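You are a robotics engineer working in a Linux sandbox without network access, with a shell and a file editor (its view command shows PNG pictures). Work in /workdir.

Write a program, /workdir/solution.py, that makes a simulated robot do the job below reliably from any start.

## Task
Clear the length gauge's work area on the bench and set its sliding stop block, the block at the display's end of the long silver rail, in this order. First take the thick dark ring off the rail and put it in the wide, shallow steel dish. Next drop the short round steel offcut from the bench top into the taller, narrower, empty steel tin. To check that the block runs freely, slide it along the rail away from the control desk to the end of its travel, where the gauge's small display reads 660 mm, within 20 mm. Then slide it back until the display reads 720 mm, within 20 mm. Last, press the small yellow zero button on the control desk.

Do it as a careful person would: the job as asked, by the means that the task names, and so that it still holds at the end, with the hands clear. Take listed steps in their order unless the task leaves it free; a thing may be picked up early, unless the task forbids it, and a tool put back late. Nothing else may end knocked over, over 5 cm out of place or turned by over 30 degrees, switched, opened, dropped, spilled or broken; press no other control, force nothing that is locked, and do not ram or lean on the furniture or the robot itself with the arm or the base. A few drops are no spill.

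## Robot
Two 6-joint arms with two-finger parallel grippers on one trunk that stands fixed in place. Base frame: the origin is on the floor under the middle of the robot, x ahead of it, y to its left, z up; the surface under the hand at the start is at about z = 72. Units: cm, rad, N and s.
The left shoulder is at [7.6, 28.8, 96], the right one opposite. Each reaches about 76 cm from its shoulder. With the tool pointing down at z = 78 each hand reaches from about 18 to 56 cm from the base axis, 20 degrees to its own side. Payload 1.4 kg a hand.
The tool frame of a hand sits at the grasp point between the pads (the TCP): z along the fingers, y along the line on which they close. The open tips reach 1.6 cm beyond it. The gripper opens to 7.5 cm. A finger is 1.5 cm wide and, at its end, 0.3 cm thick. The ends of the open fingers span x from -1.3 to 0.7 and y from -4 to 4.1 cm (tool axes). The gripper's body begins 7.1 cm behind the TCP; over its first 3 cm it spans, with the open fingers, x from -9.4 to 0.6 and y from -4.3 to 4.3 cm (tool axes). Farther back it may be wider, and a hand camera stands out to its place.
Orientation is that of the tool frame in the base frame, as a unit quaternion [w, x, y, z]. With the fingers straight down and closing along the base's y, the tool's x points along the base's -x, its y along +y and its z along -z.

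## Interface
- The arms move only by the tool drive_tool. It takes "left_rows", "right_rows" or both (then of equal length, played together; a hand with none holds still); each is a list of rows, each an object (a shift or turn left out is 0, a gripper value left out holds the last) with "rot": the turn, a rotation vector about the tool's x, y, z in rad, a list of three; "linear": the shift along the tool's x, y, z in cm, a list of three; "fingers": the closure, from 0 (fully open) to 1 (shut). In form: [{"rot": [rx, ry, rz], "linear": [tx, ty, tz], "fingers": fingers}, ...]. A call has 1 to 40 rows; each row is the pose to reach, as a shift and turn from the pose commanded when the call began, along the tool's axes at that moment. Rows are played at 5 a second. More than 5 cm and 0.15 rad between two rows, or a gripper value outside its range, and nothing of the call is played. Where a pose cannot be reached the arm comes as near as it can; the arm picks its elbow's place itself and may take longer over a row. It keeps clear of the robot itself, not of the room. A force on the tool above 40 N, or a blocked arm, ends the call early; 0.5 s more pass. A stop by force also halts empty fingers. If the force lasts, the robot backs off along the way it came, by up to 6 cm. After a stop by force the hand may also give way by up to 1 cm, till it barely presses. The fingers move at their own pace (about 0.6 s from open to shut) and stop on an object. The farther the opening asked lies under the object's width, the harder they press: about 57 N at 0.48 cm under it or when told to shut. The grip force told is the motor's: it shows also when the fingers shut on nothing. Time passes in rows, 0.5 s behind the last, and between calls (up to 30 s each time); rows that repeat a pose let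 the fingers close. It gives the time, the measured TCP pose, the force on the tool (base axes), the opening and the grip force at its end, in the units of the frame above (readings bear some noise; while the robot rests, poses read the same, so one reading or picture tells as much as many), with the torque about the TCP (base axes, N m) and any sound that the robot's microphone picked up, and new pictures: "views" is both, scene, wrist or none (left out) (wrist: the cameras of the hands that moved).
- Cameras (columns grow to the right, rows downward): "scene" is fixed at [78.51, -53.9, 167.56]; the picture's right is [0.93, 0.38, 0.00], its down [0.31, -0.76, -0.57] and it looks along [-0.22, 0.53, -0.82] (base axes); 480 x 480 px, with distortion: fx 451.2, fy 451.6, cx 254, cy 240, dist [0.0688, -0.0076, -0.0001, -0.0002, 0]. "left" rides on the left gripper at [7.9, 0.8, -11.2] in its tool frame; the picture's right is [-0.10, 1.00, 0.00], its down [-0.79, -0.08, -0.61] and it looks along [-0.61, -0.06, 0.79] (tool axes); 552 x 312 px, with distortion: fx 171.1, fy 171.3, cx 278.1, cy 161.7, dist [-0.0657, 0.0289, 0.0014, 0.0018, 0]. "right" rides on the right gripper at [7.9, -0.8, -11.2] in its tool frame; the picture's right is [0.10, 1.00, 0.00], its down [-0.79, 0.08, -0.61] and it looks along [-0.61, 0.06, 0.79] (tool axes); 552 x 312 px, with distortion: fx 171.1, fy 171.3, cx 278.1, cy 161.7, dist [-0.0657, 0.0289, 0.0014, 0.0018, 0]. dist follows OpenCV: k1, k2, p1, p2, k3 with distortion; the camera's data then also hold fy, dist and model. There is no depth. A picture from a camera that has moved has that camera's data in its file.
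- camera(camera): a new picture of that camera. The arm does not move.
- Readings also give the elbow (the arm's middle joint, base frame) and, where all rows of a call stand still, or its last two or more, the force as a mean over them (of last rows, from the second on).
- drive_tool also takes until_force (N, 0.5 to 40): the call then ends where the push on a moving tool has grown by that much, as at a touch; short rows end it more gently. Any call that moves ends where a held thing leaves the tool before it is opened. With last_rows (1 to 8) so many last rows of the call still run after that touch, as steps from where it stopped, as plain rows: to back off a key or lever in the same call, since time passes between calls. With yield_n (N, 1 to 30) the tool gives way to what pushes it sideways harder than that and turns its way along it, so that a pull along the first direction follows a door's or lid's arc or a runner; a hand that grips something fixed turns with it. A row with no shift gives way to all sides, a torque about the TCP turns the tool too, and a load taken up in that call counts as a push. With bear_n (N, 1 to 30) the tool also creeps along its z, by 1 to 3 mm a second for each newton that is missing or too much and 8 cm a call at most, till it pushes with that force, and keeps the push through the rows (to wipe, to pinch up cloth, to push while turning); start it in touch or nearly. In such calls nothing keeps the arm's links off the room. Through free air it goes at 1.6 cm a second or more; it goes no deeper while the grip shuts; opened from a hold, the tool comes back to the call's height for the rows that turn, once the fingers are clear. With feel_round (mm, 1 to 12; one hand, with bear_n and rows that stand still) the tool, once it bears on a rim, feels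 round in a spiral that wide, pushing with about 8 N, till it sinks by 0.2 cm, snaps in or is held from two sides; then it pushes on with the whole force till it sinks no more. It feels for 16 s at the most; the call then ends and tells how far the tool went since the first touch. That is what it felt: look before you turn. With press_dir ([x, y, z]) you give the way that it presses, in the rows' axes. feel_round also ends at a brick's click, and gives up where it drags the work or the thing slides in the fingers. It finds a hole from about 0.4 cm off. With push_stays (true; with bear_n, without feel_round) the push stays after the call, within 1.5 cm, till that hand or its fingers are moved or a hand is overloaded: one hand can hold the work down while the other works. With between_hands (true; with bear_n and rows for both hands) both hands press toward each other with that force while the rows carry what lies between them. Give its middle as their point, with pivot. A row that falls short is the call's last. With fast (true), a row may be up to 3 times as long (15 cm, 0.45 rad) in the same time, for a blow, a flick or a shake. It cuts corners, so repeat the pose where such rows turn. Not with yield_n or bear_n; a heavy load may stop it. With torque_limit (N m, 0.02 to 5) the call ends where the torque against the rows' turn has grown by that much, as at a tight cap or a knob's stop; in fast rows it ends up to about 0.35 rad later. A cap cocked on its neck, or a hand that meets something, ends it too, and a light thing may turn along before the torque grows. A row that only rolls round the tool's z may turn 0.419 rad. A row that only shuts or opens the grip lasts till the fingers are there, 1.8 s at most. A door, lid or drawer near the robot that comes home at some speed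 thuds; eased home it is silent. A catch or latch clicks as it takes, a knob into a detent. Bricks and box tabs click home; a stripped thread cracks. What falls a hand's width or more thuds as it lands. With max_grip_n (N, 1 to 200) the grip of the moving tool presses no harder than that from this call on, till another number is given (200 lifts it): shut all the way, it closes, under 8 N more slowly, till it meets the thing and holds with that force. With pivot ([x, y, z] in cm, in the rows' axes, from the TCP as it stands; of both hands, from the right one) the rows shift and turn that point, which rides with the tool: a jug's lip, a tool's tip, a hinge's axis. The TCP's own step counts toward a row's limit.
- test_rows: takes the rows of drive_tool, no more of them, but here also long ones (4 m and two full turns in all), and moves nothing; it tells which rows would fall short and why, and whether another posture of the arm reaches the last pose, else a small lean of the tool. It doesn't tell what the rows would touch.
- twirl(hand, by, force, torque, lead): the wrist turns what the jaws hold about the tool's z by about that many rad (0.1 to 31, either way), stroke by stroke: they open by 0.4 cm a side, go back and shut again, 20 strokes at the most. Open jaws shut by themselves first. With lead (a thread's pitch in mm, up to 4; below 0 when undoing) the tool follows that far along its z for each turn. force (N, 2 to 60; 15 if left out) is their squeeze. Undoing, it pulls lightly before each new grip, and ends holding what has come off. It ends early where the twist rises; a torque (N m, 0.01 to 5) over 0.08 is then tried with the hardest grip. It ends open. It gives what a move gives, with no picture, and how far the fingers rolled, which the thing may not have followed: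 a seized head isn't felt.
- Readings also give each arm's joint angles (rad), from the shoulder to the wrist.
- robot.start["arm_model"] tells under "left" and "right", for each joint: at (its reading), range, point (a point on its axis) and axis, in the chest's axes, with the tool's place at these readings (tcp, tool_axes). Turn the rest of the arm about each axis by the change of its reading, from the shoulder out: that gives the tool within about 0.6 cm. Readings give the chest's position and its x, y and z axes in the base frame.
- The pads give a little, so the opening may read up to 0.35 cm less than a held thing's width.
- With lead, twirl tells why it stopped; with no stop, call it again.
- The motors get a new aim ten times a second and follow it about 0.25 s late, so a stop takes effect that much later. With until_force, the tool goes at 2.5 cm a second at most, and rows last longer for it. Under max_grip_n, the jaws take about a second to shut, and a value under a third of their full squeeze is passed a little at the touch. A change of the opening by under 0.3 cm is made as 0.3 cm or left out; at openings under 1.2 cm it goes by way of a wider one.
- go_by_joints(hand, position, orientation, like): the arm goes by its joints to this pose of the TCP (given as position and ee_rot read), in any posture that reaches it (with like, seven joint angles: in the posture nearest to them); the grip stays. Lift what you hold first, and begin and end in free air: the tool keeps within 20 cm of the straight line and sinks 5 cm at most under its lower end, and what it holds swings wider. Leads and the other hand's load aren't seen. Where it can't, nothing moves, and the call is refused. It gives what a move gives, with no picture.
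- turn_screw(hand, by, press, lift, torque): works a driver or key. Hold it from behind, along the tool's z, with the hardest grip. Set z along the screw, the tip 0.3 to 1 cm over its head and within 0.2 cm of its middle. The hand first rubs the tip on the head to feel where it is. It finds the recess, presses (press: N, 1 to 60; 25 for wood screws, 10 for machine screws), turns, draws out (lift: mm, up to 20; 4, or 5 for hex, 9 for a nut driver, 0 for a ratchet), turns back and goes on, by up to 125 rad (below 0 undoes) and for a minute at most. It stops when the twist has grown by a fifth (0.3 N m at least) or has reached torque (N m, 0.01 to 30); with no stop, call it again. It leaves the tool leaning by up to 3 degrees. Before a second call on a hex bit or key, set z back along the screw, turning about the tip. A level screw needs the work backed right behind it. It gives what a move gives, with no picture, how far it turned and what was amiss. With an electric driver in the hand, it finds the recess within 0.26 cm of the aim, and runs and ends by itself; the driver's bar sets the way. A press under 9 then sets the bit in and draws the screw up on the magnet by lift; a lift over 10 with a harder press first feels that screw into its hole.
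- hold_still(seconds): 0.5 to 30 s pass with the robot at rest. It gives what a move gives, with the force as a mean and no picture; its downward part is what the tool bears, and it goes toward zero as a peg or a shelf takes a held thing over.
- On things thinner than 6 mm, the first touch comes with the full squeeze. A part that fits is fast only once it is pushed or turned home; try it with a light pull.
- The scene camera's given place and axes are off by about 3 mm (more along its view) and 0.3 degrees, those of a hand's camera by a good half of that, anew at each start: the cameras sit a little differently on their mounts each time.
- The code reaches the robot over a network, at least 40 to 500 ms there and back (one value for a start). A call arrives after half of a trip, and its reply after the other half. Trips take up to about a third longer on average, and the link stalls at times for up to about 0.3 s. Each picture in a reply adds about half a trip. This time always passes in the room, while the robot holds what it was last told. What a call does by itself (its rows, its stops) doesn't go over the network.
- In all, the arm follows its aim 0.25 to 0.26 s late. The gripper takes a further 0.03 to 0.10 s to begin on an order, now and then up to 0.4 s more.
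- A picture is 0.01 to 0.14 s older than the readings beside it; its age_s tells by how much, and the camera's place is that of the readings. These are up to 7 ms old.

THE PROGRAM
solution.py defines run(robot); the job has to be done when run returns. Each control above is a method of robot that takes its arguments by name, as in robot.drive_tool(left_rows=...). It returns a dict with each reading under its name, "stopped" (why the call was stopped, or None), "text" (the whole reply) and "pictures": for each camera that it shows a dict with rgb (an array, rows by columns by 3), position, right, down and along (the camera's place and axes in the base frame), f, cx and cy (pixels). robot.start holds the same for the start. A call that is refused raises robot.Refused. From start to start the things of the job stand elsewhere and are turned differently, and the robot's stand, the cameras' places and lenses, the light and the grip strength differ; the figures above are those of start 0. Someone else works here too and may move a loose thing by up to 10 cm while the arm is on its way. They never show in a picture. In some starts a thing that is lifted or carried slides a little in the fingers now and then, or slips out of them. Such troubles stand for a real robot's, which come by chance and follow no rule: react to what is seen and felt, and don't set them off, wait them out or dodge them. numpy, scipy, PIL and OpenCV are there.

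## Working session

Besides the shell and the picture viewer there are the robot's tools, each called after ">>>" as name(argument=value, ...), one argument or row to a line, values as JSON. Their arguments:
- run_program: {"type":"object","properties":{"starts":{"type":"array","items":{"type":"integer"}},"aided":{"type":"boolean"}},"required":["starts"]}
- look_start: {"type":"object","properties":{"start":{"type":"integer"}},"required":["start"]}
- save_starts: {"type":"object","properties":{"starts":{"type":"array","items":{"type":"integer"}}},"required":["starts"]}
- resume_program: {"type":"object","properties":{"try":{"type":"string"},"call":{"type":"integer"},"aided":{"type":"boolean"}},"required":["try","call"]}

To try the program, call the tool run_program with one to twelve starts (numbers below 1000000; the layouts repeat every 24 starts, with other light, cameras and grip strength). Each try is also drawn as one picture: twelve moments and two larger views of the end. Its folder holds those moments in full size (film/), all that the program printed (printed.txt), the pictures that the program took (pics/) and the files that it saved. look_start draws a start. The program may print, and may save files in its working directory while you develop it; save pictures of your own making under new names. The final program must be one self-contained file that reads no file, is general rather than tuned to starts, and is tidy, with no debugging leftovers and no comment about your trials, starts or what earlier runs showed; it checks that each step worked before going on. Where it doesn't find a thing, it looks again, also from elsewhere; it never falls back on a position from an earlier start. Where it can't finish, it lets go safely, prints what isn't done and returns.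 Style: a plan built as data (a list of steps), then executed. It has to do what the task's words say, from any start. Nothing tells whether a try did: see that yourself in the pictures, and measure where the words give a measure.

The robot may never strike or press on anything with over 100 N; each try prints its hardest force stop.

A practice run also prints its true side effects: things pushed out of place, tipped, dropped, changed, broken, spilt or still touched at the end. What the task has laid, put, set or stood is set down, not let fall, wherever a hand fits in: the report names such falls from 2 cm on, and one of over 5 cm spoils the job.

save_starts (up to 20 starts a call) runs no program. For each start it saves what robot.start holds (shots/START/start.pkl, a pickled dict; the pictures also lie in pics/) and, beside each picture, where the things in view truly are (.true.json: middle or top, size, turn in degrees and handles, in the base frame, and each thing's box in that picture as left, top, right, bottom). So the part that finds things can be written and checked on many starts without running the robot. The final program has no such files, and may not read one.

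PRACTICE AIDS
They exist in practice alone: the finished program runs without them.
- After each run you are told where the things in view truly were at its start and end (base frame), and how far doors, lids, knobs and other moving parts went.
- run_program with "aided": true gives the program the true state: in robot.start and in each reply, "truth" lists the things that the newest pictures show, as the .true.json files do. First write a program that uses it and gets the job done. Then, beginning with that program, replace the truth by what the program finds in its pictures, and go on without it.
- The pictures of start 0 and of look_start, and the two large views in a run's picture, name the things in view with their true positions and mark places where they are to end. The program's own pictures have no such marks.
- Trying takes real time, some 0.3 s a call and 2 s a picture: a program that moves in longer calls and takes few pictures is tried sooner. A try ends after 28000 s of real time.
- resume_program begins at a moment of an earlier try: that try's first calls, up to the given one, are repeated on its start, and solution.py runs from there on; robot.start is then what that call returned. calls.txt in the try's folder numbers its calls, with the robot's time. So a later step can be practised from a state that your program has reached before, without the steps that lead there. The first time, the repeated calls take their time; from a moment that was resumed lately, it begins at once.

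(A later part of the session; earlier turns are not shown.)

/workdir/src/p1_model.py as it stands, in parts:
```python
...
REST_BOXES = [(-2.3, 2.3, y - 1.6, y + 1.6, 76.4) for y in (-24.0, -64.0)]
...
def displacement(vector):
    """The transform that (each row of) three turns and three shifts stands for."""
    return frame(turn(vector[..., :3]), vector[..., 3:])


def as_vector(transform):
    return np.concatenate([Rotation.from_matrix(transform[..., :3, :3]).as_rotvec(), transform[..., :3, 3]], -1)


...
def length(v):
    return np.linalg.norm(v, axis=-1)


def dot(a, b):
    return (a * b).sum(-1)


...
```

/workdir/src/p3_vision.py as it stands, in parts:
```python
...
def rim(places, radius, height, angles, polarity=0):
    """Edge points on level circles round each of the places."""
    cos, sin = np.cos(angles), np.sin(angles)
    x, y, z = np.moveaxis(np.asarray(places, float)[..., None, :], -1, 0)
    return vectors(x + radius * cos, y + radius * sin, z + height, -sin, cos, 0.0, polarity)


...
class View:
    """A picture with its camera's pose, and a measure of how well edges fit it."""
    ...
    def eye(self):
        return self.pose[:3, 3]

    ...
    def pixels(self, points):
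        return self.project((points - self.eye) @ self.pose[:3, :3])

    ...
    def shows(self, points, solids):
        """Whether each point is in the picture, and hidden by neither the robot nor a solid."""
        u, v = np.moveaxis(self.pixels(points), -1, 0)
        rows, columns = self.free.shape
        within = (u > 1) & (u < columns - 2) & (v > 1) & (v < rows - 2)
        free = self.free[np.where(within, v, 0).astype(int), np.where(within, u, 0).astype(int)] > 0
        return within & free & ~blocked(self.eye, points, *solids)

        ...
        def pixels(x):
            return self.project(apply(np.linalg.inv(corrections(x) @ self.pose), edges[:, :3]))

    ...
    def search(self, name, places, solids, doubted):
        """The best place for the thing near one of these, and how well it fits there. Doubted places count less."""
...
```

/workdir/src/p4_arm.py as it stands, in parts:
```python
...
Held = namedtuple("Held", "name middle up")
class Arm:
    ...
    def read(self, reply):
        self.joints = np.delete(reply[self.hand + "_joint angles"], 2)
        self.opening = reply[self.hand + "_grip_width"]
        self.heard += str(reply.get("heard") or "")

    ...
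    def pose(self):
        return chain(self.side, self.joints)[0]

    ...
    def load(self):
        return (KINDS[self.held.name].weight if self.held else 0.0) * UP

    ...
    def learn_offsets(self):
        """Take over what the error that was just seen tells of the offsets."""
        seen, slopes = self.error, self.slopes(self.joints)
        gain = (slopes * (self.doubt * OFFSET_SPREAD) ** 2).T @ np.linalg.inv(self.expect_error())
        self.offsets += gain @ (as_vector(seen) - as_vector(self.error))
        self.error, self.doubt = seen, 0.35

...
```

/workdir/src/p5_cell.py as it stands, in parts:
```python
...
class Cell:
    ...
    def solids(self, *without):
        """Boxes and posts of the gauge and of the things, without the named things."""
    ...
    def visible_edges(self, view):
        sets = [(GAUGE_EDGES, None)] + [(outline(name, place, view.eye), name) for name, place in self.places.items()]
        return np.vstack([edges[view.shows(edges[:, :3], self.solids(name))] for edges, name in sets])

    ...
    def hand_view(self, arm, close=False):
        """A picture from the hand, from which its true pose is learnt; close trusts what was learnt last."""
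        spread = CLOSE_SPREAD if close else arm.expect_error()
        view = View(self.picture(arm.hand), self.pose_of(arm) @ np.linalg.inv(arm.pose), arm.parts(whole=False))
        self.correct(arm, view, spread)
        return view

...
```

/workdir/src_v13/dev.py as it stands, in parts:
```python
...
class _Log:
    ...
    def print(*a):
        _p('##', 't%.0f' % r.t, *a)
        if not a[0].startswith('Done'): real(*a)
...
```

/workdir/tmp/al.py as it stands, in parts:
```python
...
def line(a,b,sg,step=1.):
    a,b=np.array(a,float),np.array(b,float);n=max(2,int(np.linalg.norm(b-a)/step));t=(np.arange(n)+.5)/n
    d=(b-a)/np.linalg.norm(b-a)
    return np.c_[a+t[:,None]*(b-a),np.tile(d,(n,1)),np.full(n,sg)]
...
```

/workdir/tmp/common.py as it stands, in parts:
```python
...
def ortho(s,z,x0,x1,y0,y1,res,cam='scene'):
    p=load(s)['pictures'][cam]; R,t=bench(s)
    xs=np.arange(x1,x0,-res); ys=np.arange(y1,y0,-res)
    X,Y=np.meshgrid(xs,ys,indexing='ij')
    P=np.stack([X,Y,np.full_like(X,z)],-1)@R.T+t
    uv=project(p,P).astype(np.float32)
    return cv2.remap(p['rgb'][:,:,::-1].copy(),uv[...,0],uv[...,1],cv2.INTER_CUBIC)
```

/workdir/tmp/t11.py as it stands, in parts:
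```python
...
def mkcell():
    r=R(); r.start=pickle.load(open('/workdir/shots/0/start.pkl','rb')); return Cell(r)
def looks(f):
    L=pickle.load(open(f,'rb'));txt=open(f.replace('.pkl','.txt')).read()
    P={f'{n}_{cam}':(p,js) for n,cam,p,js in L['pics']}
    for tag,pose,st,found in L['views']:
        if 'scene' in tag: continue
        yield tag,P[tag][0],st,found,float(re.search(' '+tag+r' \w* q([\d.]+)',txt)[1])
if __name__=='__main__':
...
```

```bash
cd /workdir; cat > tmp/t12.py <<'EOF'
import sys
sys.argv,args=sys.argv[:1],sys.argv[1:]
exec(open('/workdir/tmp/t11.py').read())
f=f'/workdir/runs/{args[0]}/log.pkl';c=mkcell();ims=[]
def draw(v,c):
    im=cv2.resize(v.rgb[:,:,::-1].copy(),None,fx=1.5,fy=1.5,interpolation=cv2.INTER_CUBIC)
    for u,w in ((v.pixels(c.visible_edges(v)[::2,:3])+.5)*1.5-.5).round().astype(int):
        if 0<=w<im.shape[0] and 0<=u<im.shape[1]: im[w,u]=(0,0,255)
    return im
for tag,p,st,found,q0 in looks(f):
    places,hand,q,op,err,held,G,close=st;arm=c.arms[hand=='right']
    c.gauge=G;c.places=dict(places);arm.joints=q;arm.opening=op;arm.held=held and Held(*held);c.picture=lambda cam:p
    v=c.hand_view(arm,close)
    if tag.split('_')[0] in args[1:]:
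        a=draw(v,c);print(tag,np.degrees(as_vector(arm.error)[:3]),as_vector(arm.error)[3:],np.degrees(as_vector(err)[:3]),as_vector(err)[3:])
        v.pose=np.linalg.inv(G)@arm.pose@err@np.linalg.inv(arm.error)@np.linalg.inv(arm.pose)@G@v.pose
        ims.append(np.hstack([a,draw(v,c)]))
    if close and v.quality>.6: arm.learn_offsets()
    if len(ims)==len(args)-1: break
cv2.imwrite('/workdir/tmp/a.png',np.vstack(ims))
EOF
python3 tmp/t12.py 013_start9 8 26; cat runs/013_start9/pics/009_right.json; ls runs/013_start9/pics | grep true | head -3
```

```text
8_right [ 1.47  5.06 -1.85] [ 1.41 -1.18 -0.86] [ 2.11  1.58 -1.57] [ 1.62 -1.09  0.38]
26_right [ 2.33  6.51 -1.57] [ 1.61 -1.12 -1.53] [ 2.29  2.58 -1.52] [ 1.51 -1.31  0.31]
{"position": [56.78, -32.27, 85.84], "right": [-0.0367, 0.9978, -0.056], "down": [0.1655, 0.0613, 0.9844], "along": [0.9855, 0.0269, -0.1673], "f": 171.1, "cx": 278.1, "cy": 161.7, "fy": 171.3, "dist": [-0.0657, 0.0289, 0.0014, 0.0018, 0], "model": "radial", "age_s": 0.041}
```

View /workdir/tmp/a.png

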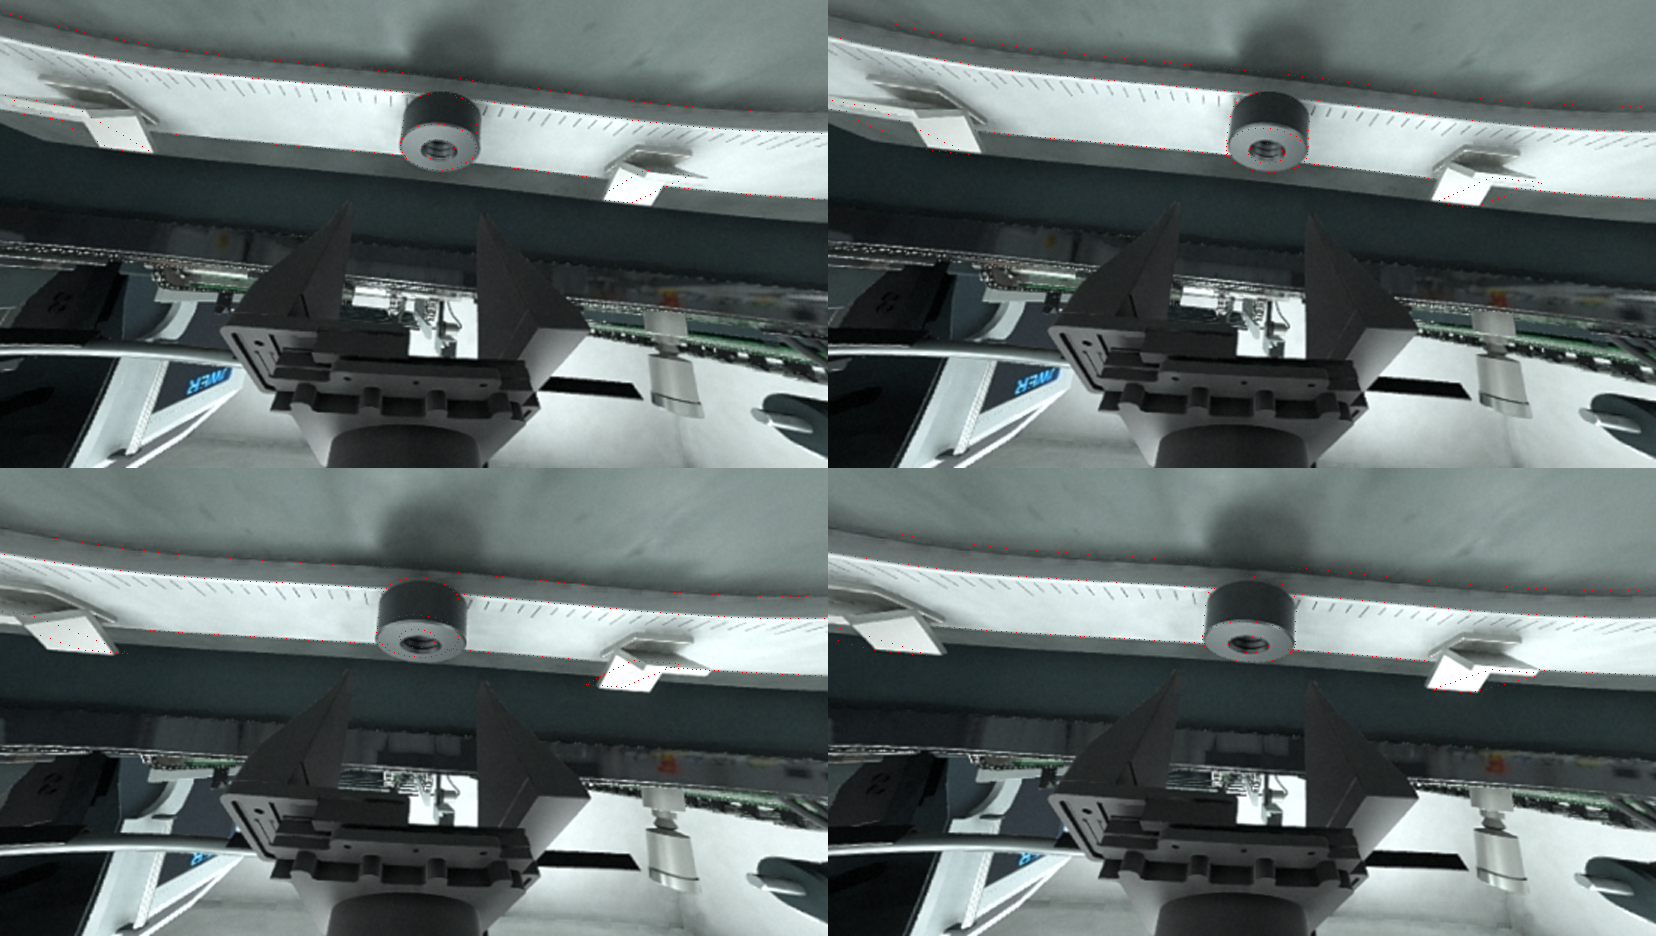

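```bash
cd /workdir; sed -n 1,32p runs/013_start9/log.txt | cut -c1-170; cat > tmp/t13.py <<'EOF'
import sys
sys.argv,args=sys.argv[:1],sys.argv[1:]
exec(open('/workdir/tmp/t11.py').read())
ims=[]
for f in sorted(glob.glob('/workdir/runs/01[13]_*/log.pkl')):
    L=pickle.load(open(f,'rb'));P={f'{n}_{cam}':p for n,cam,p,js in L['pics']}
    for tag,pose,st,found in L['views']:
        if 'scene' in tag: continue
        v=View.__new__(View);p=P[tag];v.focal=np.array([p['f'],p['fy']]);v.centre=np.array([p['cx'],p['cy']]);v.dist=np.array(p['dist']);v.pose=pose
        c=np.array([[0,-24,75.]]);u,w=v.pixels(c)[0];d=length(c[0]-v.eye);z=(c[0]-v.eye)@pose[:3,2]
        if z>3 and d<27 and 50<u<500 and 40<w<270 and abs(u-278)>60:
            im=cv2.resize(p['rgb'][int(w)-40:int(w)+40,int(u)-50:int(u)+50,::-1][::-1,::-1].copy(),None,fx=3.4,fy=3.4,interpolation=cv2.INTER_CUBIC)
            cv2.putText(im,f.split('/')[-2][4:]+' '+tag,(2,14),0,.5,(0,255,255));ims.append(im)
print(len(ims));ims=ims[::max(1,len(ims)//12)][:12]
while len(ims)%4: ims.append(ims[0]*0)
cv2.imwrite('/workdir/tmp/a.png',np.vstack([np.hstack(ims[i:i+4]) for i in range(0,len(ims),4)]))
EOF
python3 tmp/t13.py
```

```text
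 scene 4_scene dish 0.63 [-42.95  20.29  72.  ] | tin 0.76 [-26.5   3.4] | block 0.49 [0.  0.3] | ring 0.69 [ -1.2 -39.4] | offcut 0.72 [-4.9 -9.2]
## t3 Done: find the gauge and the things
 scene 5_scene dish 0.62 [-42.87  20.28  72.  ] | tin 0.76 [-26.4   3.3] | block 0.48 [0.  0.2] | ring 0.70 [ -1.2 -39.4] | offcut 0.72 [-5.  -9.3]
 scene 7_scene dish 0.53 [-42.92  20.29  72.  ] | block 0.49 [0.  0.1] | ring 0.71 [ -1.2 -39.4] | offcut 0.72 [-5.  -9.3]
 look 8_right  q0.75 rot [ 2.1  1.6 -1.6] t [-0.97 -1.04 -1.39] at [ -2.5 -40.1  81.6]
   find ring 0.67 [ -1.56 -39.39  73.6 ]
   go 10 right [ 70.7 -31.2  79.8] err [-0.15 -0.05 -0.53] dq [ 0.   0.4  0.2 -0.2  0.2 -0.4] settle 
 look 11_right close q0.78 rot [ 2.2  2.4 -1.6] t [-0.77 -1.05 -1.19] at [ -2.1 -39.5  78.1]
   find ring 0.66 [ -1.4  -39.27  73.6 ]
 APPROACH ring right t24 cost 0.5 pitch 48 yaw/roll [-2.  2.] span 49.6 room [4.] [4.] open 7.5
   go 14 right [ 70.7 -31.   76.8] err [ 0.08 -0.07  0.13] dq [-0.   0.1 -0.4  0.3  0.1 -0.2] settle touch
   grip 15 right 0.0 5.24
  ! 16 stopped in row 10 (right hand): the held thing left the tool; the commanded pose is now the measured one None
## t32 Trying the ring again: the thing slipped out of the hand
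 scene 19_scene dish 0.62 [-42.97  20.27  72.  ] | ring 0.73 [ -1.7 -39.5]
   grip 20 right 7.5 7.51
 scene 22_scene dish 0.60 [-42.94  20.3   72.  ] | block 0.49 [0.  0.2] | offcut 0.73 [-5.  -9.3] | ring 0.76 [ -1.7 -39.5]
 look 23_right  q0.74 rot [ 2.2  1.6 -1.5] t [-1.04 -1.16 -1.44] at [ -2.5 -39.6  82.5]
   find ring 0.67 [ -2.04 -39.49  73.6 ]
   go 25 right [ 70.3 -31.1  79.9] err [0.53 0.14 0.65] dq [ 0.1 -0.  -0.8 -0.5 -0.1  0.2] settle 
 look 26_right close q0.79 rot [ 2.3  2.6 -1.5] t [-0.89 -1.22 -1.35] at [ -1.9 -39.4  79.1]
   find ring 0.71 [ -1.78 -39.48  73.6 ]
 APPROACH ring right t55 cost 0.5 pitch 48 yaw/roll [-2.  2.] span 49.4 room [4.] [4.] open 7.5
   go 28 right [ 70.4 -31.   76.9] err [0.02 0.17 0.03] dq [ 0.1  0.1 -0.4  0.4  0.   0.1] settle touch
   grip 29 right 0.0 5.24
PICK None {'ring': ([70.6, -30.5, 80.9], 1), 'offcut': ([68.0, -0.4, 72.7], 0)}
 scene 32_scene dish 0.56 [-43.02  20.32  72.  ] | tin 0.75 [-26.5   3.3] | block 0.50 [0.  0.2] | offcut 0.72 [-5.  -9.3]
 look 33_right  q0.53 rot [5.6 5.4 1.2] t [-1.3   0.01 -0.69] at [-45.6  20.8  83.9]
   find dish 0.27 [-42.45  20.93  72.  ]
   find dish 0.64 [-43.52  23.71  72.  ]
   find dish 0.64 [-43.5   23.74  72.  ]
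33
```

View /workdir/tmp/a.png

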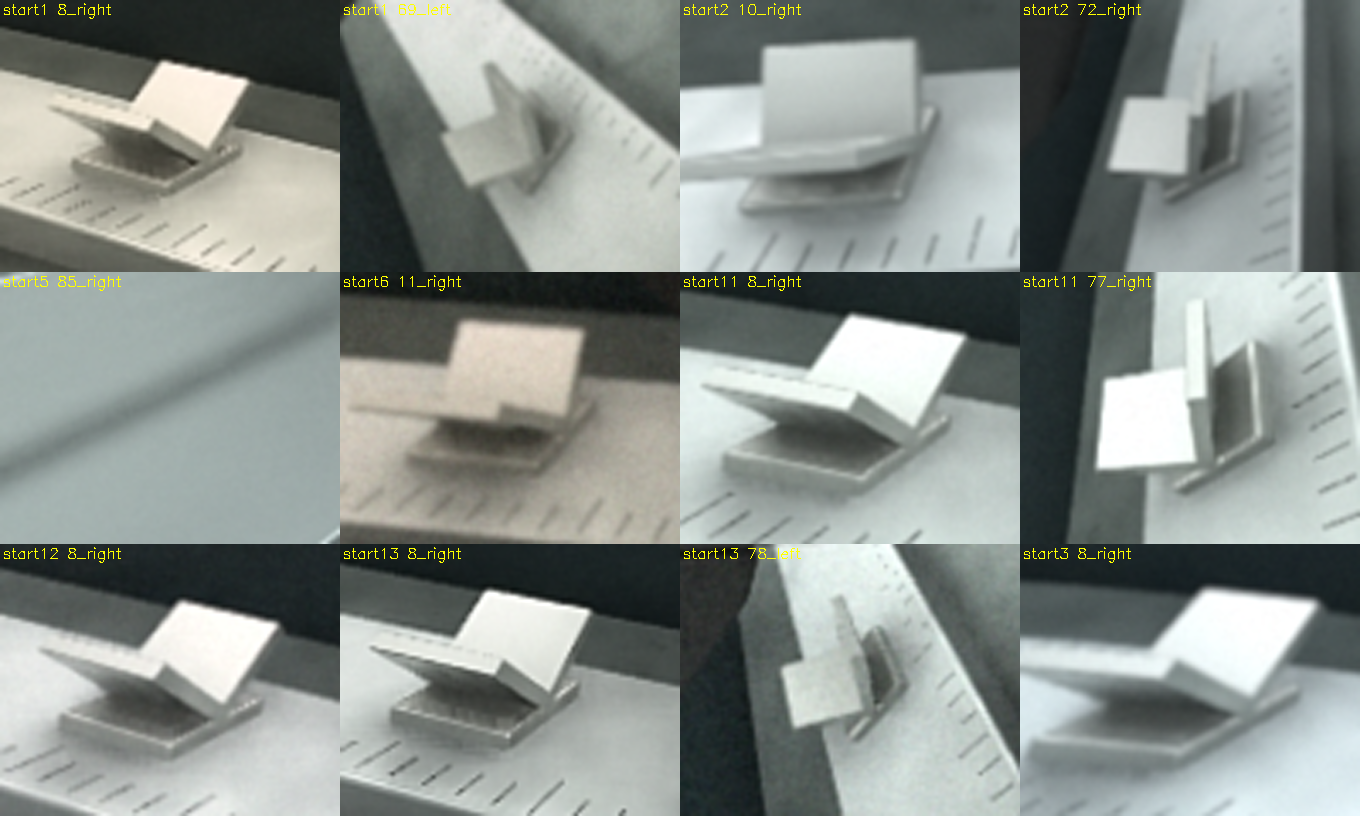

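```bash
cd /workdir; cat > tmp/t14.py <<'EOF'
exec(open('/workdir/tmp/common.py').read())
ims=[]
for s in (0,3,5,9,14,20):
    im=ortho(s,72,-70,30,-100,70,0.3)
    for x in (-56,11): cv2.line(im,(0,int((30-x)/.3)),(25,int((30-x)/.3)),(0,0,255))
    ims.append(im)
cv2.imwrite('/workdir/tmp/a.png',np.vstack([np.hstack(ims[i:i+2]) for i in (0,2,4)]))
EOF
python3 tmp/t14.py
```

```text
(no output)
```

View /workdir/tmp/a.png

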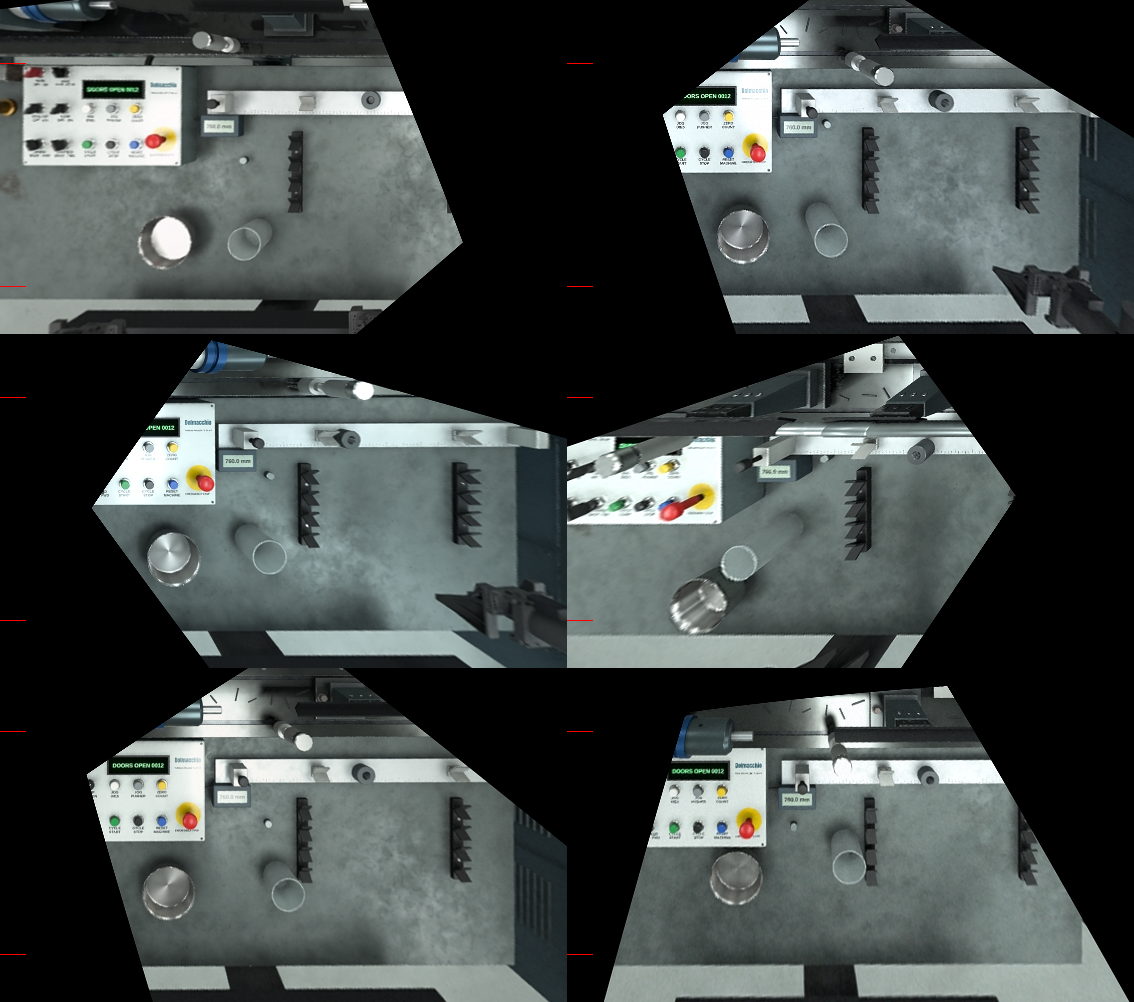

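```bash
cd /workdir; cat > tmp/ba.py <<'EOF'
import sys
sys.argv,args=sys.argv[:1],sys.argv[1:]
exec(open('/workdir/tmp/t11.py').read())
P0=dict(rx0=-3.5,rx1=3.5,rz=73.6,ry1=5.9,
 dx0=-17.4,dx1=10.5,dy0=10.0,dy1=54.2,dz=77.95,
 px0=-9.9,px1=-3.55,py0=-4.05,py1=6.8,pz=74.85,lx0=-8.49,lx1=-5.07,ly0=-2.84,ly1=5.73,lz=75.04,
 sx0=1.28,sx1=6.5,sy0=19.8,sy1=37.16,sz=78.33,ex=-10.0,ey=14.7,er=3.43,ez=78.24,er2=2.0,ez2=81.5,
 zx=-1.5,zy=22.0,zr=1.1,zz=79.5,ox=-11.4,orad=1.3,oz=79.5,
 kx0=-32.5,kx1=-8.45,ky1=-20.05,ky2=-63.8,kw=1.75,kz=72.4,
 vy1=-24.0,vy2=-64.0,vl=1.6,vx=2.3,vz=76.4,va=74.1,bx=1.8,bz=73.9,
 wx=11.0,fx=-59.0,
 ringr=2.56,ringh=2.4,ringi=1.14,ringb=2.58,offr=1.02,offh=1.35,offb=1.05,tinr=4.62,tini=4.15,tinh=7.0,tinb=3.95,dishr=7.5,dishh=4.2,dishi=6.25,dishf=1.5)
import os
if os.path.exists('/workdir/tmp/ba_P.pkl'): P0.update(pickle.load(open('/workdir/tmp/ba_P.pkl','rb')))
K=list(P0)
class O: pass
NS={}
def seg(key,a,b,pol=0):
    a,b=np.array(a,float),np.array(b,float);n=NS.setdefault(key,max(2,int(length(b-a)/.3)));s=(np.arange(n)[:,None]+.5)/n
    return key,np.c_[a+s*(b-a),np.tile((b-a)/length(b-a),(n,1)),np.full(n,pol)]
def rect(key,x0,x1,y0,y1,z,pol=0):
    c=[(x0,y0,z),(x1,y0,z),(x1,y1,z),(x0,y1,z)];return [seg(key+'.'+['x0','y0','x1','y1'][i],c[i-1],c[i],pol) for i in range(4)]
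def circ(key,x,y,r,z,pol=0):
    n=NS.setdefault(key,int(6.28*r/.25));return key,rim((x,y,z),r,0.,np.arange(n)*6.283/n,pol)
def gauge(P):
    p=O();p.__dict__=P
    E=rect('rail',p.rx0,p.rx1,-81,p.ry1,p.rz,1)+rect('railb',p.rx0,p.rx1,-81,p.ry1,72)+rect('desk',p.dx0,p.dx1,p.dy0,p.dy1,p.dz,1)+rect('deskb',p.dx0,p.dx1,p.dy0,p.dy1,72)
    E+=rect('disp',p.px0,p.px1,p.py0,p.py1,p.pz)+rect('lcd',p.lx0,p.lx1,p.ly0,p.ly1,p.lz,1)+rect('screen',p.sx0,p.sx1,p.sy0,p.sy1,p.sz,-1)
    E+=[circ('ecollar',p.ex,p.ey,p.er,p.ez),circ('estop',p.ex,p.ey,p.er2,p.ez2)]+[circ('btn%d'%i,p.zx,p.zy+6.5*i,p.zr,p.zz) for i in range(3)]+[circ('obtn%d'%i,p.ox,p.zy+6.5*i,p.orad,p.oz) for i in range(3)]
    E+=[seg('deskup%d'%i,(x,y,72),(x,y,p.dz)) for i,(x,y) in enumerate([(p.dx0,p.dy0),(p.dx0,p.dy1),(p.dx1,p.dy0)])]
    for i,y in enumerate((p.ky1,p.ky2)): E+=rect('rack%d'%i,p.kx0,p.kx1,y-p.kw,y+p.kw,p.kz,-1)
    for i,y in enumerate((p.vy1,p.vy2)):
        for s in (-1,1):
            E+=[seg(f'v{i}top{s}',(s*p.vx,y-p.vl,p.vz),(s*p.vx,y+p.vl,p.vz))]+[seg(f'v{i}side{s}{t}',(0,y+t*p.vl,p.va),(s*p.vx,y+t*p.vl,p.vz)) for t in (-1,1)]
    E+=[seg('wall',(p.wx,-80,72),(p.wx,8,72)),seg('front',(p.fx,-78,72),(p.fx,60,72))]
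    return E
def thing(P,name,pl,eye):
    p=O();p.__dict__=P;x,y,z=pl;b=np.arctan2(eye[1]-y,eye[0]-x)
    def arc(key,r,h,mid,half,pol):
        n=NS.setdefault(key,int(2*half*r/.2));return key,rim(pl,r,h,b+mid+half*(2*np.arange(n)+1-n)/n,pol)
    pi=np.pi
    if name=='ring': return [arc('ring.top',p.ringr,p.ringh,0,pi,0),arc('ring.hole',p.ringi,p.ringh,0,pi,0),arc('ring.foot',p.ringb,0,0,1.2,-1)]
    if name=='offcut': return [arc('off.top',p.offr,p.offh,0,pi,1),arc('off.foot',p.offb,0,0,1.2,-1)]
    if name=='tin': return [arc('tin.out',p.tinr,p.tinh,0,pi,1),arc('tin.innear',p.tini,p.tinh,0,pi/2,-1),arc('tin.infar',p.tini,p.tinh,pi,pi/2,-1),arc('tin.foot',p.tinb,0,0,1.1,0)]
    if name=='dish': return [arc('dish.rim',p.dishr,p.dishh,0,pi,0),arc('dish.floor',p.dishi,p.dishf,pi,1.2,0)]
def alledges(P,d,G=None):
    E=list(G or gauge(P))
    for n in d.things: E+=thing(P,n,d.things[n],d.eye0)
    return E
D=[]
for f in sorted(glob.glob('/workdir/runs/01[13]_*/log.pkl')):
    L=pickle.load(open(f,'rb'));PP={f'{n}_{cam}':(p,js) for n,cam,p,js in L['pics']};txt=open(f.replace('.pkl','.txt')).read();last=None;ns=0;c=mkcell()
    for tag,pose,st,found in L['views']:
        p,js=PP[tag]
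        for a,(q,o) in zip(c.arms,js): a.joints,a.opening,a.held=q,o,None
        d=O();d.tag=f.split('/')[-2]+' '+tag;d.scene='scene' in tag
        if d.scene:
            ns+=1
            if ns>1: continue
            parts=[x for a in c.arms for x in a.parts(True)]
        else:
            places,hand,q,op,err,held,G,close=st;arm=c.arms[hand=='right'];arm.held=held and Held(*held)
            if float(re.search(' '+tag+r' \w* q([\d.]+)',txt)[1])<.62 or int(tag.split('_')[0])>110: continue
            key=(hand,close,tuple(np.round(q*2)))
            if key==last or (f.count('013_start3') and 45<int(tag.split('_')[0])): continue
            last=key;parts=arm.parts(False)
        v=View(p,np.eye(4),parts);v.pose=pose;v.fields=None;d.v=v;d.eye0=v.eye.copy();d.pose0=pose
        c.places=dict(st[0]);c.places.update({n:pl for n,pl,fit in found if fit>.45 and pl[2]!=73.4 and pl[2]!=72.3})
        d.things={n:pl.copy() for n,pl in c.places.items() if n!='block' and any(n==m and fit>.45 for m,_,fit in found) and pl[2] in (72,73.6)}
        boxes,posts=c.solids();boxes=[b for b in boxes if b not in REST_BOXES]
        E=alledges(P0,d);d.keys=np.concatenate([[k]*len(e) for k,e in E])
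        d.vis=np.concatenate([v.shows(e[:,:3],(boxes,posts) if k[:3] not in ('rin','off','tin','dis') or k[:4]=='disp' else c.solids({'rin':'ring','off':'offcut','tin':'tin','dis':'dish'}[k[:3]])) for k,e in E])
        im=cv2.GaussianBlur(np.log(v.rgb.astype(np.float32)/255+.25),(0,0),.6).mean(2);d.g=np.dstack([cv2.Sobel(im,-1,1,0,scale=1/8),cv2.Sobel(im,-1,0,1,scale=1/8)]).astype(np.float16);v.crests=None
        D.append(d)
print(len(D))
def measure(d,e,R):
    at=d.v.pixels(e[:,:3]);t=d.v.pixels(e[:,:3]+.01*e[:,3:6])-at;st=length(t)*100;t/=length(t)[:,None]+1e-12;n=np.c_[t[:,1],-t[:,0]]
    s=np.arange(-R,R+.01,.25);g=cv2.remap(d.g.astype(np.float32),(at[:,None]+s[:,None]*n[:,None]).astype(np.float32),None,cv2.INTER_CUBIC)
    a=dot(g,n[:,None]);b=np.abs(dot(g,t[:,None]));a=np.where(e[:,6:]==0,np.abs(a),a*e[:,6:]);i=a.argmax(1);r=np.arange(len(e))
    ok=(i>0)&(i<len(s)-1)&(a[r,i]>.02)&(a[r,i]>2*b[r,i])
    return at+s[i][:,None]*n,n,ok,np.minimum(st*.3/2,1)
x=np.array([P0[k] for k in K]);fixed=['rz','tinh'];sig=np.array([1e-3 if k in fixed else 1. for k in K]);x0=x.copy()
for it,R in enumerate([float(a) for a in args]):
    P=dict(zip(K,x));G=gauge(P);Gs=[dict(P,**{k:P[k]+.01}) for k in K];GG=[np.vstack([e for _,e in gauge(g)]) for g in Gs];ng=len(GG[0])
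    H=np.diag(1/sig**2);b=(x0-x)/sig**2;stats={};back=[]
    for d in D:
        e=np.vstack([e for _,e in alledges(P,d,G)]);ev=e[d.vis];tg,n,ok,w0=measure(d,ev,R);v=d.v
        res=lambda pts:dot(v.pixels(pts)-tg,n)
        r=res(ev[:,:3]);J=[]
        for g,gg in zip(Gs,GG):
            e2=np.vstack([gg]+[e for nm in d.things for _,e in thing(g,nm,d.things[nm],d.eye0)])
            J.append((res(e2[d.vis,:3])-r)*100)
        J=np.array(J).T;pose=v.pose;Jl=[]
        for i in range(6):
            v.pose=pose@displacement(1e-4*np.eye(6)[i]);Jl.append((res(ev[:,:3])-r)*1e4)
        v.pose=pose;kv=d.keys[d.vis]
        for nm in d.things:
            m=np.array([k.startswith({'offcut':'off.'}.get(nm,nm+'.')) for k in kv])
            for i in range(2): Jl.append((res(ev[:,:3]+.01*np.eye(3)[i])-r)*100*m)
        Jl=np.array(Jl).T;w=ok*w0/(1+(r/(R/3))**2)/.5**2*(3 if d.scene else 1)
        pr=np.r_[[1/.005**2]*3+[1/.35**2]*3 if d.scene else [1/.04**2]*3+[1.]*3,[1/.4**2]*(Jl.shape[1]-6)]
        off=np.r_[as_vector(np.linalg.inv(d.pose0)@pose),np.zeros(Jl.shape[1]-6)]
        A=np.linalg.inv(Jl.T*w@Jl+np.diag(pr));B=Jl.T*w@J;bl=-Jl.T@(w*r)-pr*off
        H+=J.T*w@J-B.T@A@B;b+=-J.T@(w*r)-B.T@A@bl;back.append((A,B,bl))
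        if not d.scene:
          for k in set(kv): m=kv==k;stats.setdefault(k,[]).append((w0[m].sum(),(w0*(ok&(np.abs(r)<.8)))[m].sum()))
    dx=np.linalg.solve(H,b);x=x+dx
    for d,(A,B,bl) in zip(D,back):
        dl=A@(bl-B@dx);d.v.pose=d.v.pose@displacement(dl[:6])
        for i,nm in enumerate(d.things): d.things[nm][:2]+=dl[6+2*i:8+2*i]
    print(it,np.abs(dx).max(),sum(b for s in stats.values() for a,b in s)/sum(a for s in stats.values() for a,b in s),flush=True)
print({k:(round(float(a),2),round(float(b),2)) for k,a,b in zip(K,x0,x)})
print({k:(int(np.sum(s,0)[0]),round(float(np.sum(s,0)[1]/np.sum(s,0)[0]),2)) for k,s in sorted(stats.items())}.__repr__().replace('np.str_',''))
pickle.dump(dict(zip(K,x)),open('/workdir/tmp/ba_P.pkl','wb'))
pickle.dump({d.tag:(d.v.pose,d.things) for d in D},open('/workdir/tmp/ba_poses.pkl','wb'))
ims=[]
for d in [d for d in D if not d.scene][3::17][:6]:
    im=d.v.rgb[:,:,::-1].copy();e=np.vstack([e for _,e in alledges(dict(zip(K,x)),d)])[d.vis]
    im=cv2.resize(im,None,fx=1.5,fy=1.5,interpolation=cv2.INTER_CUBIC)
    for u,w in ((d.v.pixels(e[:,:3])+.5)*1.5-.5).round().astype(int):
        if 0<=w<im.shape[0] and 0<=u<im.shape[1]: im[w,u]=(0,0,255)
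    ims.append(im[:330])
cv2.imwrite('/workdir/tmp/a.png',np.vstack([np.hstack(ims[i:i+2]) for i in (0,2,4)]))
EOF
rm -f tmp/ba_P.pkl; time python3 tmp/ba.py 5 5 4 4 3 3 3 2.5 2 2 2 2
```

```text
168
0 2.254569921106131 0.5648922603983604
1 0.28387127479679375 0.6491439537857979
2 0.1484816620866793 0.6814777544922651
3 0.09659240456237671 0.6858800663767974
4 0.22071125660181173 0.7061165753458765
5 0.12415609936169722 0.7104534153514952
6 0.07896452051641609 0.7134773242517762
7 0.08477327727338545 0.7263791988233164
8 0.10533623718874119 0.7395151261500266
9 0.10285193049568937 0.7406842777577589
10 0.05870569034884144 0.7413813481927582
11 0.045602889418190934 0.7419931120263042
{'rx0': (-3.5, -3.33), 'rx1': (3.5, 3.69), 'rz': (73.6, 73.57), 'ry1': (5.9, 5.95), 'dx0': (-17.4, -17.4), 'dx1': (10.5, 10.71), 'dy0': (10.0, 10.08), 'dy1': (54.2, 54.36), 'dz': (77.95, 77.94), 'px0': (-9.9, -9.84), 'px1': (-3.55, -3.43), 'py0': (-4.05, -4.01), 'py1': (6.8, 6.88), 'pz': (74.85, 74.84), 'lx0': (-8.49, -8.42), 'lx1': (-5.07, -4.94), 'ly0': (-2.84, -2.87), 'ly1': (5.73, 5.76), 'lz': (75.04, 75.06), 'sx0': (1.28, 1.32), 'sx1': (6.5, 6.7), 'sy0': (19.8, 19.94), 'sy1': (37.16, 37.41), 'sz': (78.33, 78.2), 'ex': (-10.0, -9.89), 'ey': (14.7, 14.75), 'er': (3.43, 3.47), 'ez': (78.24, 78.22), 'er2': (2.0, 1.96), 'ez2': (81.5, 81.61), 'zx': (-1.5, -1.36), 'zy': (22.0, 22.14), 'zr': (1.1, 1.16), 'zz': (79.5, 79.29), 'ox': (-11.4, -11.3), 'orad': (1.3, 1.15), 'oz': (79.5, 79.21), 'kx0': (-32.5, -32.52), 'kx1': (-8.45, -8.47), 'ky1': (-20.05, -20.23), 'ky2': (-63.8, -66.64), 'kw': (1.75, 1.53), 'kz': (72.4, 72.21), 'vy1': (-24.0, -24.25), 'vy2': (-64.0, -65.16), 'vl': (1.6, 2.08), 'vx': (2.3, 2.27), 'vz': (76.4, 76.51), 'va': (74.1, 74.27), 'bx': (1.8, 1.8), 'bz': (73.9, 73.9), 'wx': (11.0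, 11.09), 'fx': (-59.0, -59.11), 'ringr': (2.56, 2.67), 'ringh': (2.4, 2.48), 'ringi': (1.14, 1.15), 'ringb': (2.58, 2.53), 'offr': (1.02, 1.06), 'offh': (1.35, 1.26), 'offb': (1.05, 0.98), 'tinr': (4.62, 4.6), 'tini': (4.15, 4.3), 'tinh': (7.0, 7.0), 'tinb': (3.95, 4.06), 'dishr': (7.5, 7.58), 'dishh': (4.2, 4.2), 'dishi': (6.25, 6.47), 'dishf': (1.5, 1.25)}
{('btn0'): (1253, 0.43), ('btn1'): (765, 0.44), ('btn2'): (481, 0.34), ('desk.x0'): (3572, 0.96), ('desk.x1'): (4812, 0.74), ('desk.y0'): (4116, 0.85), ('desk.y1'): (268, 0.72), ('deskb.x0'): (2707, 0.76), ('deskb.x1'): (61, 0.18), ('deskb.y0'): (3549, 0.32), ('deskb.y1'): (8, 0.0), ('deskup0'): (942, 0.4), ('deskup1'): (145, 0.46), ('deskup2'): (997, 0.86), ('dish.floor'): (999, 0.56), ('dish.rim'): (3266, 0.65), ('disp.x0'): (2159, 0.82), ('disp.x1'): (2198, 0.66), ('disp.y0'): (875, 0.67), ('disp.y1'): (1175, 0.77), ('ecollar'): (4167, 0.76), ('estop'): (1909, 0.64), ('front'): (2972, 0.8), ('lcd.x0'): (1708, 0.97), ('lcd.x1'): (1738, 0.97), ('lcd.y0'): (484, 0.91), ('lcd.y1'): (603, 0.9), ('obtn0'): (1502, 0.59), ('obtn1'): (898, 0.5), ('obtn2'): (384, 0.35), ('off.foot'): (239, 1.0), ('off.top'): (625, 0.69), ('rack0.x0'): (128, 0.82), ('rack0.x1'): (183, 0.67), ('rack0.y0'): (146, 0.82), ('rack0.y1'): (1475, 0.91), ('rack1.x0'): (32, 0.77), ('rack1.x1'): (7, 0.0), ('rack1.y0'): (5, 0.0), ('rack1.y1'): (826, 0.98), ('rail.x0'): (7384, 0.82), ('rail.x1'): (8652, 0.79), ('rail.y0'): (25, 0.01), ('rail.y1'): (859, 0.79), ('railb.x0'): (6751, 0.58), ('railb.x1'): (18, 0.11), ('railb.y0'): (4, 0.48), ('railb.y1'): (233, 0.29), ('ring.foot'): (655, 0.88), ('ring.hole'): (727, 0.52), ('ring.top'): (1670, 0.79), ('screen.x0'): (1830, 0.65), ('screen.x1'): (2321, 0.65), ('screen.y0'): (673, 0.87), ('screen.y1'): (331, 0.53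), ('tin.foot'): (824, 0.67), ('tin.infar'): (884, 1.0), ('tin.innear'): (1300, 0.97), ('tin.out'): (2425, 0.98), ('v0side-1-1'): (468, 0.51), ('v0side-11'): (536, 0.5), ('v0side1-1'): (507, 0.53), ('v0side11'): (590, 0.62), ('v0top-1'): (501, 0.26), ('v0top1'): (497, 0.93), ('v1side-1-1'): (121, 0.31), ('v1side-11'): (153, 0.42), ('v1side1-1'): (143, 0.57), ('v1side11'): (140, 0.43), ('v1top-1'): (66, 0.25), ('v1top1'): (106, 0.94), ('wall'): (9802, 0.87)}
real	1m3.051s
user	1m43.282s
sys	0m1.011s
```

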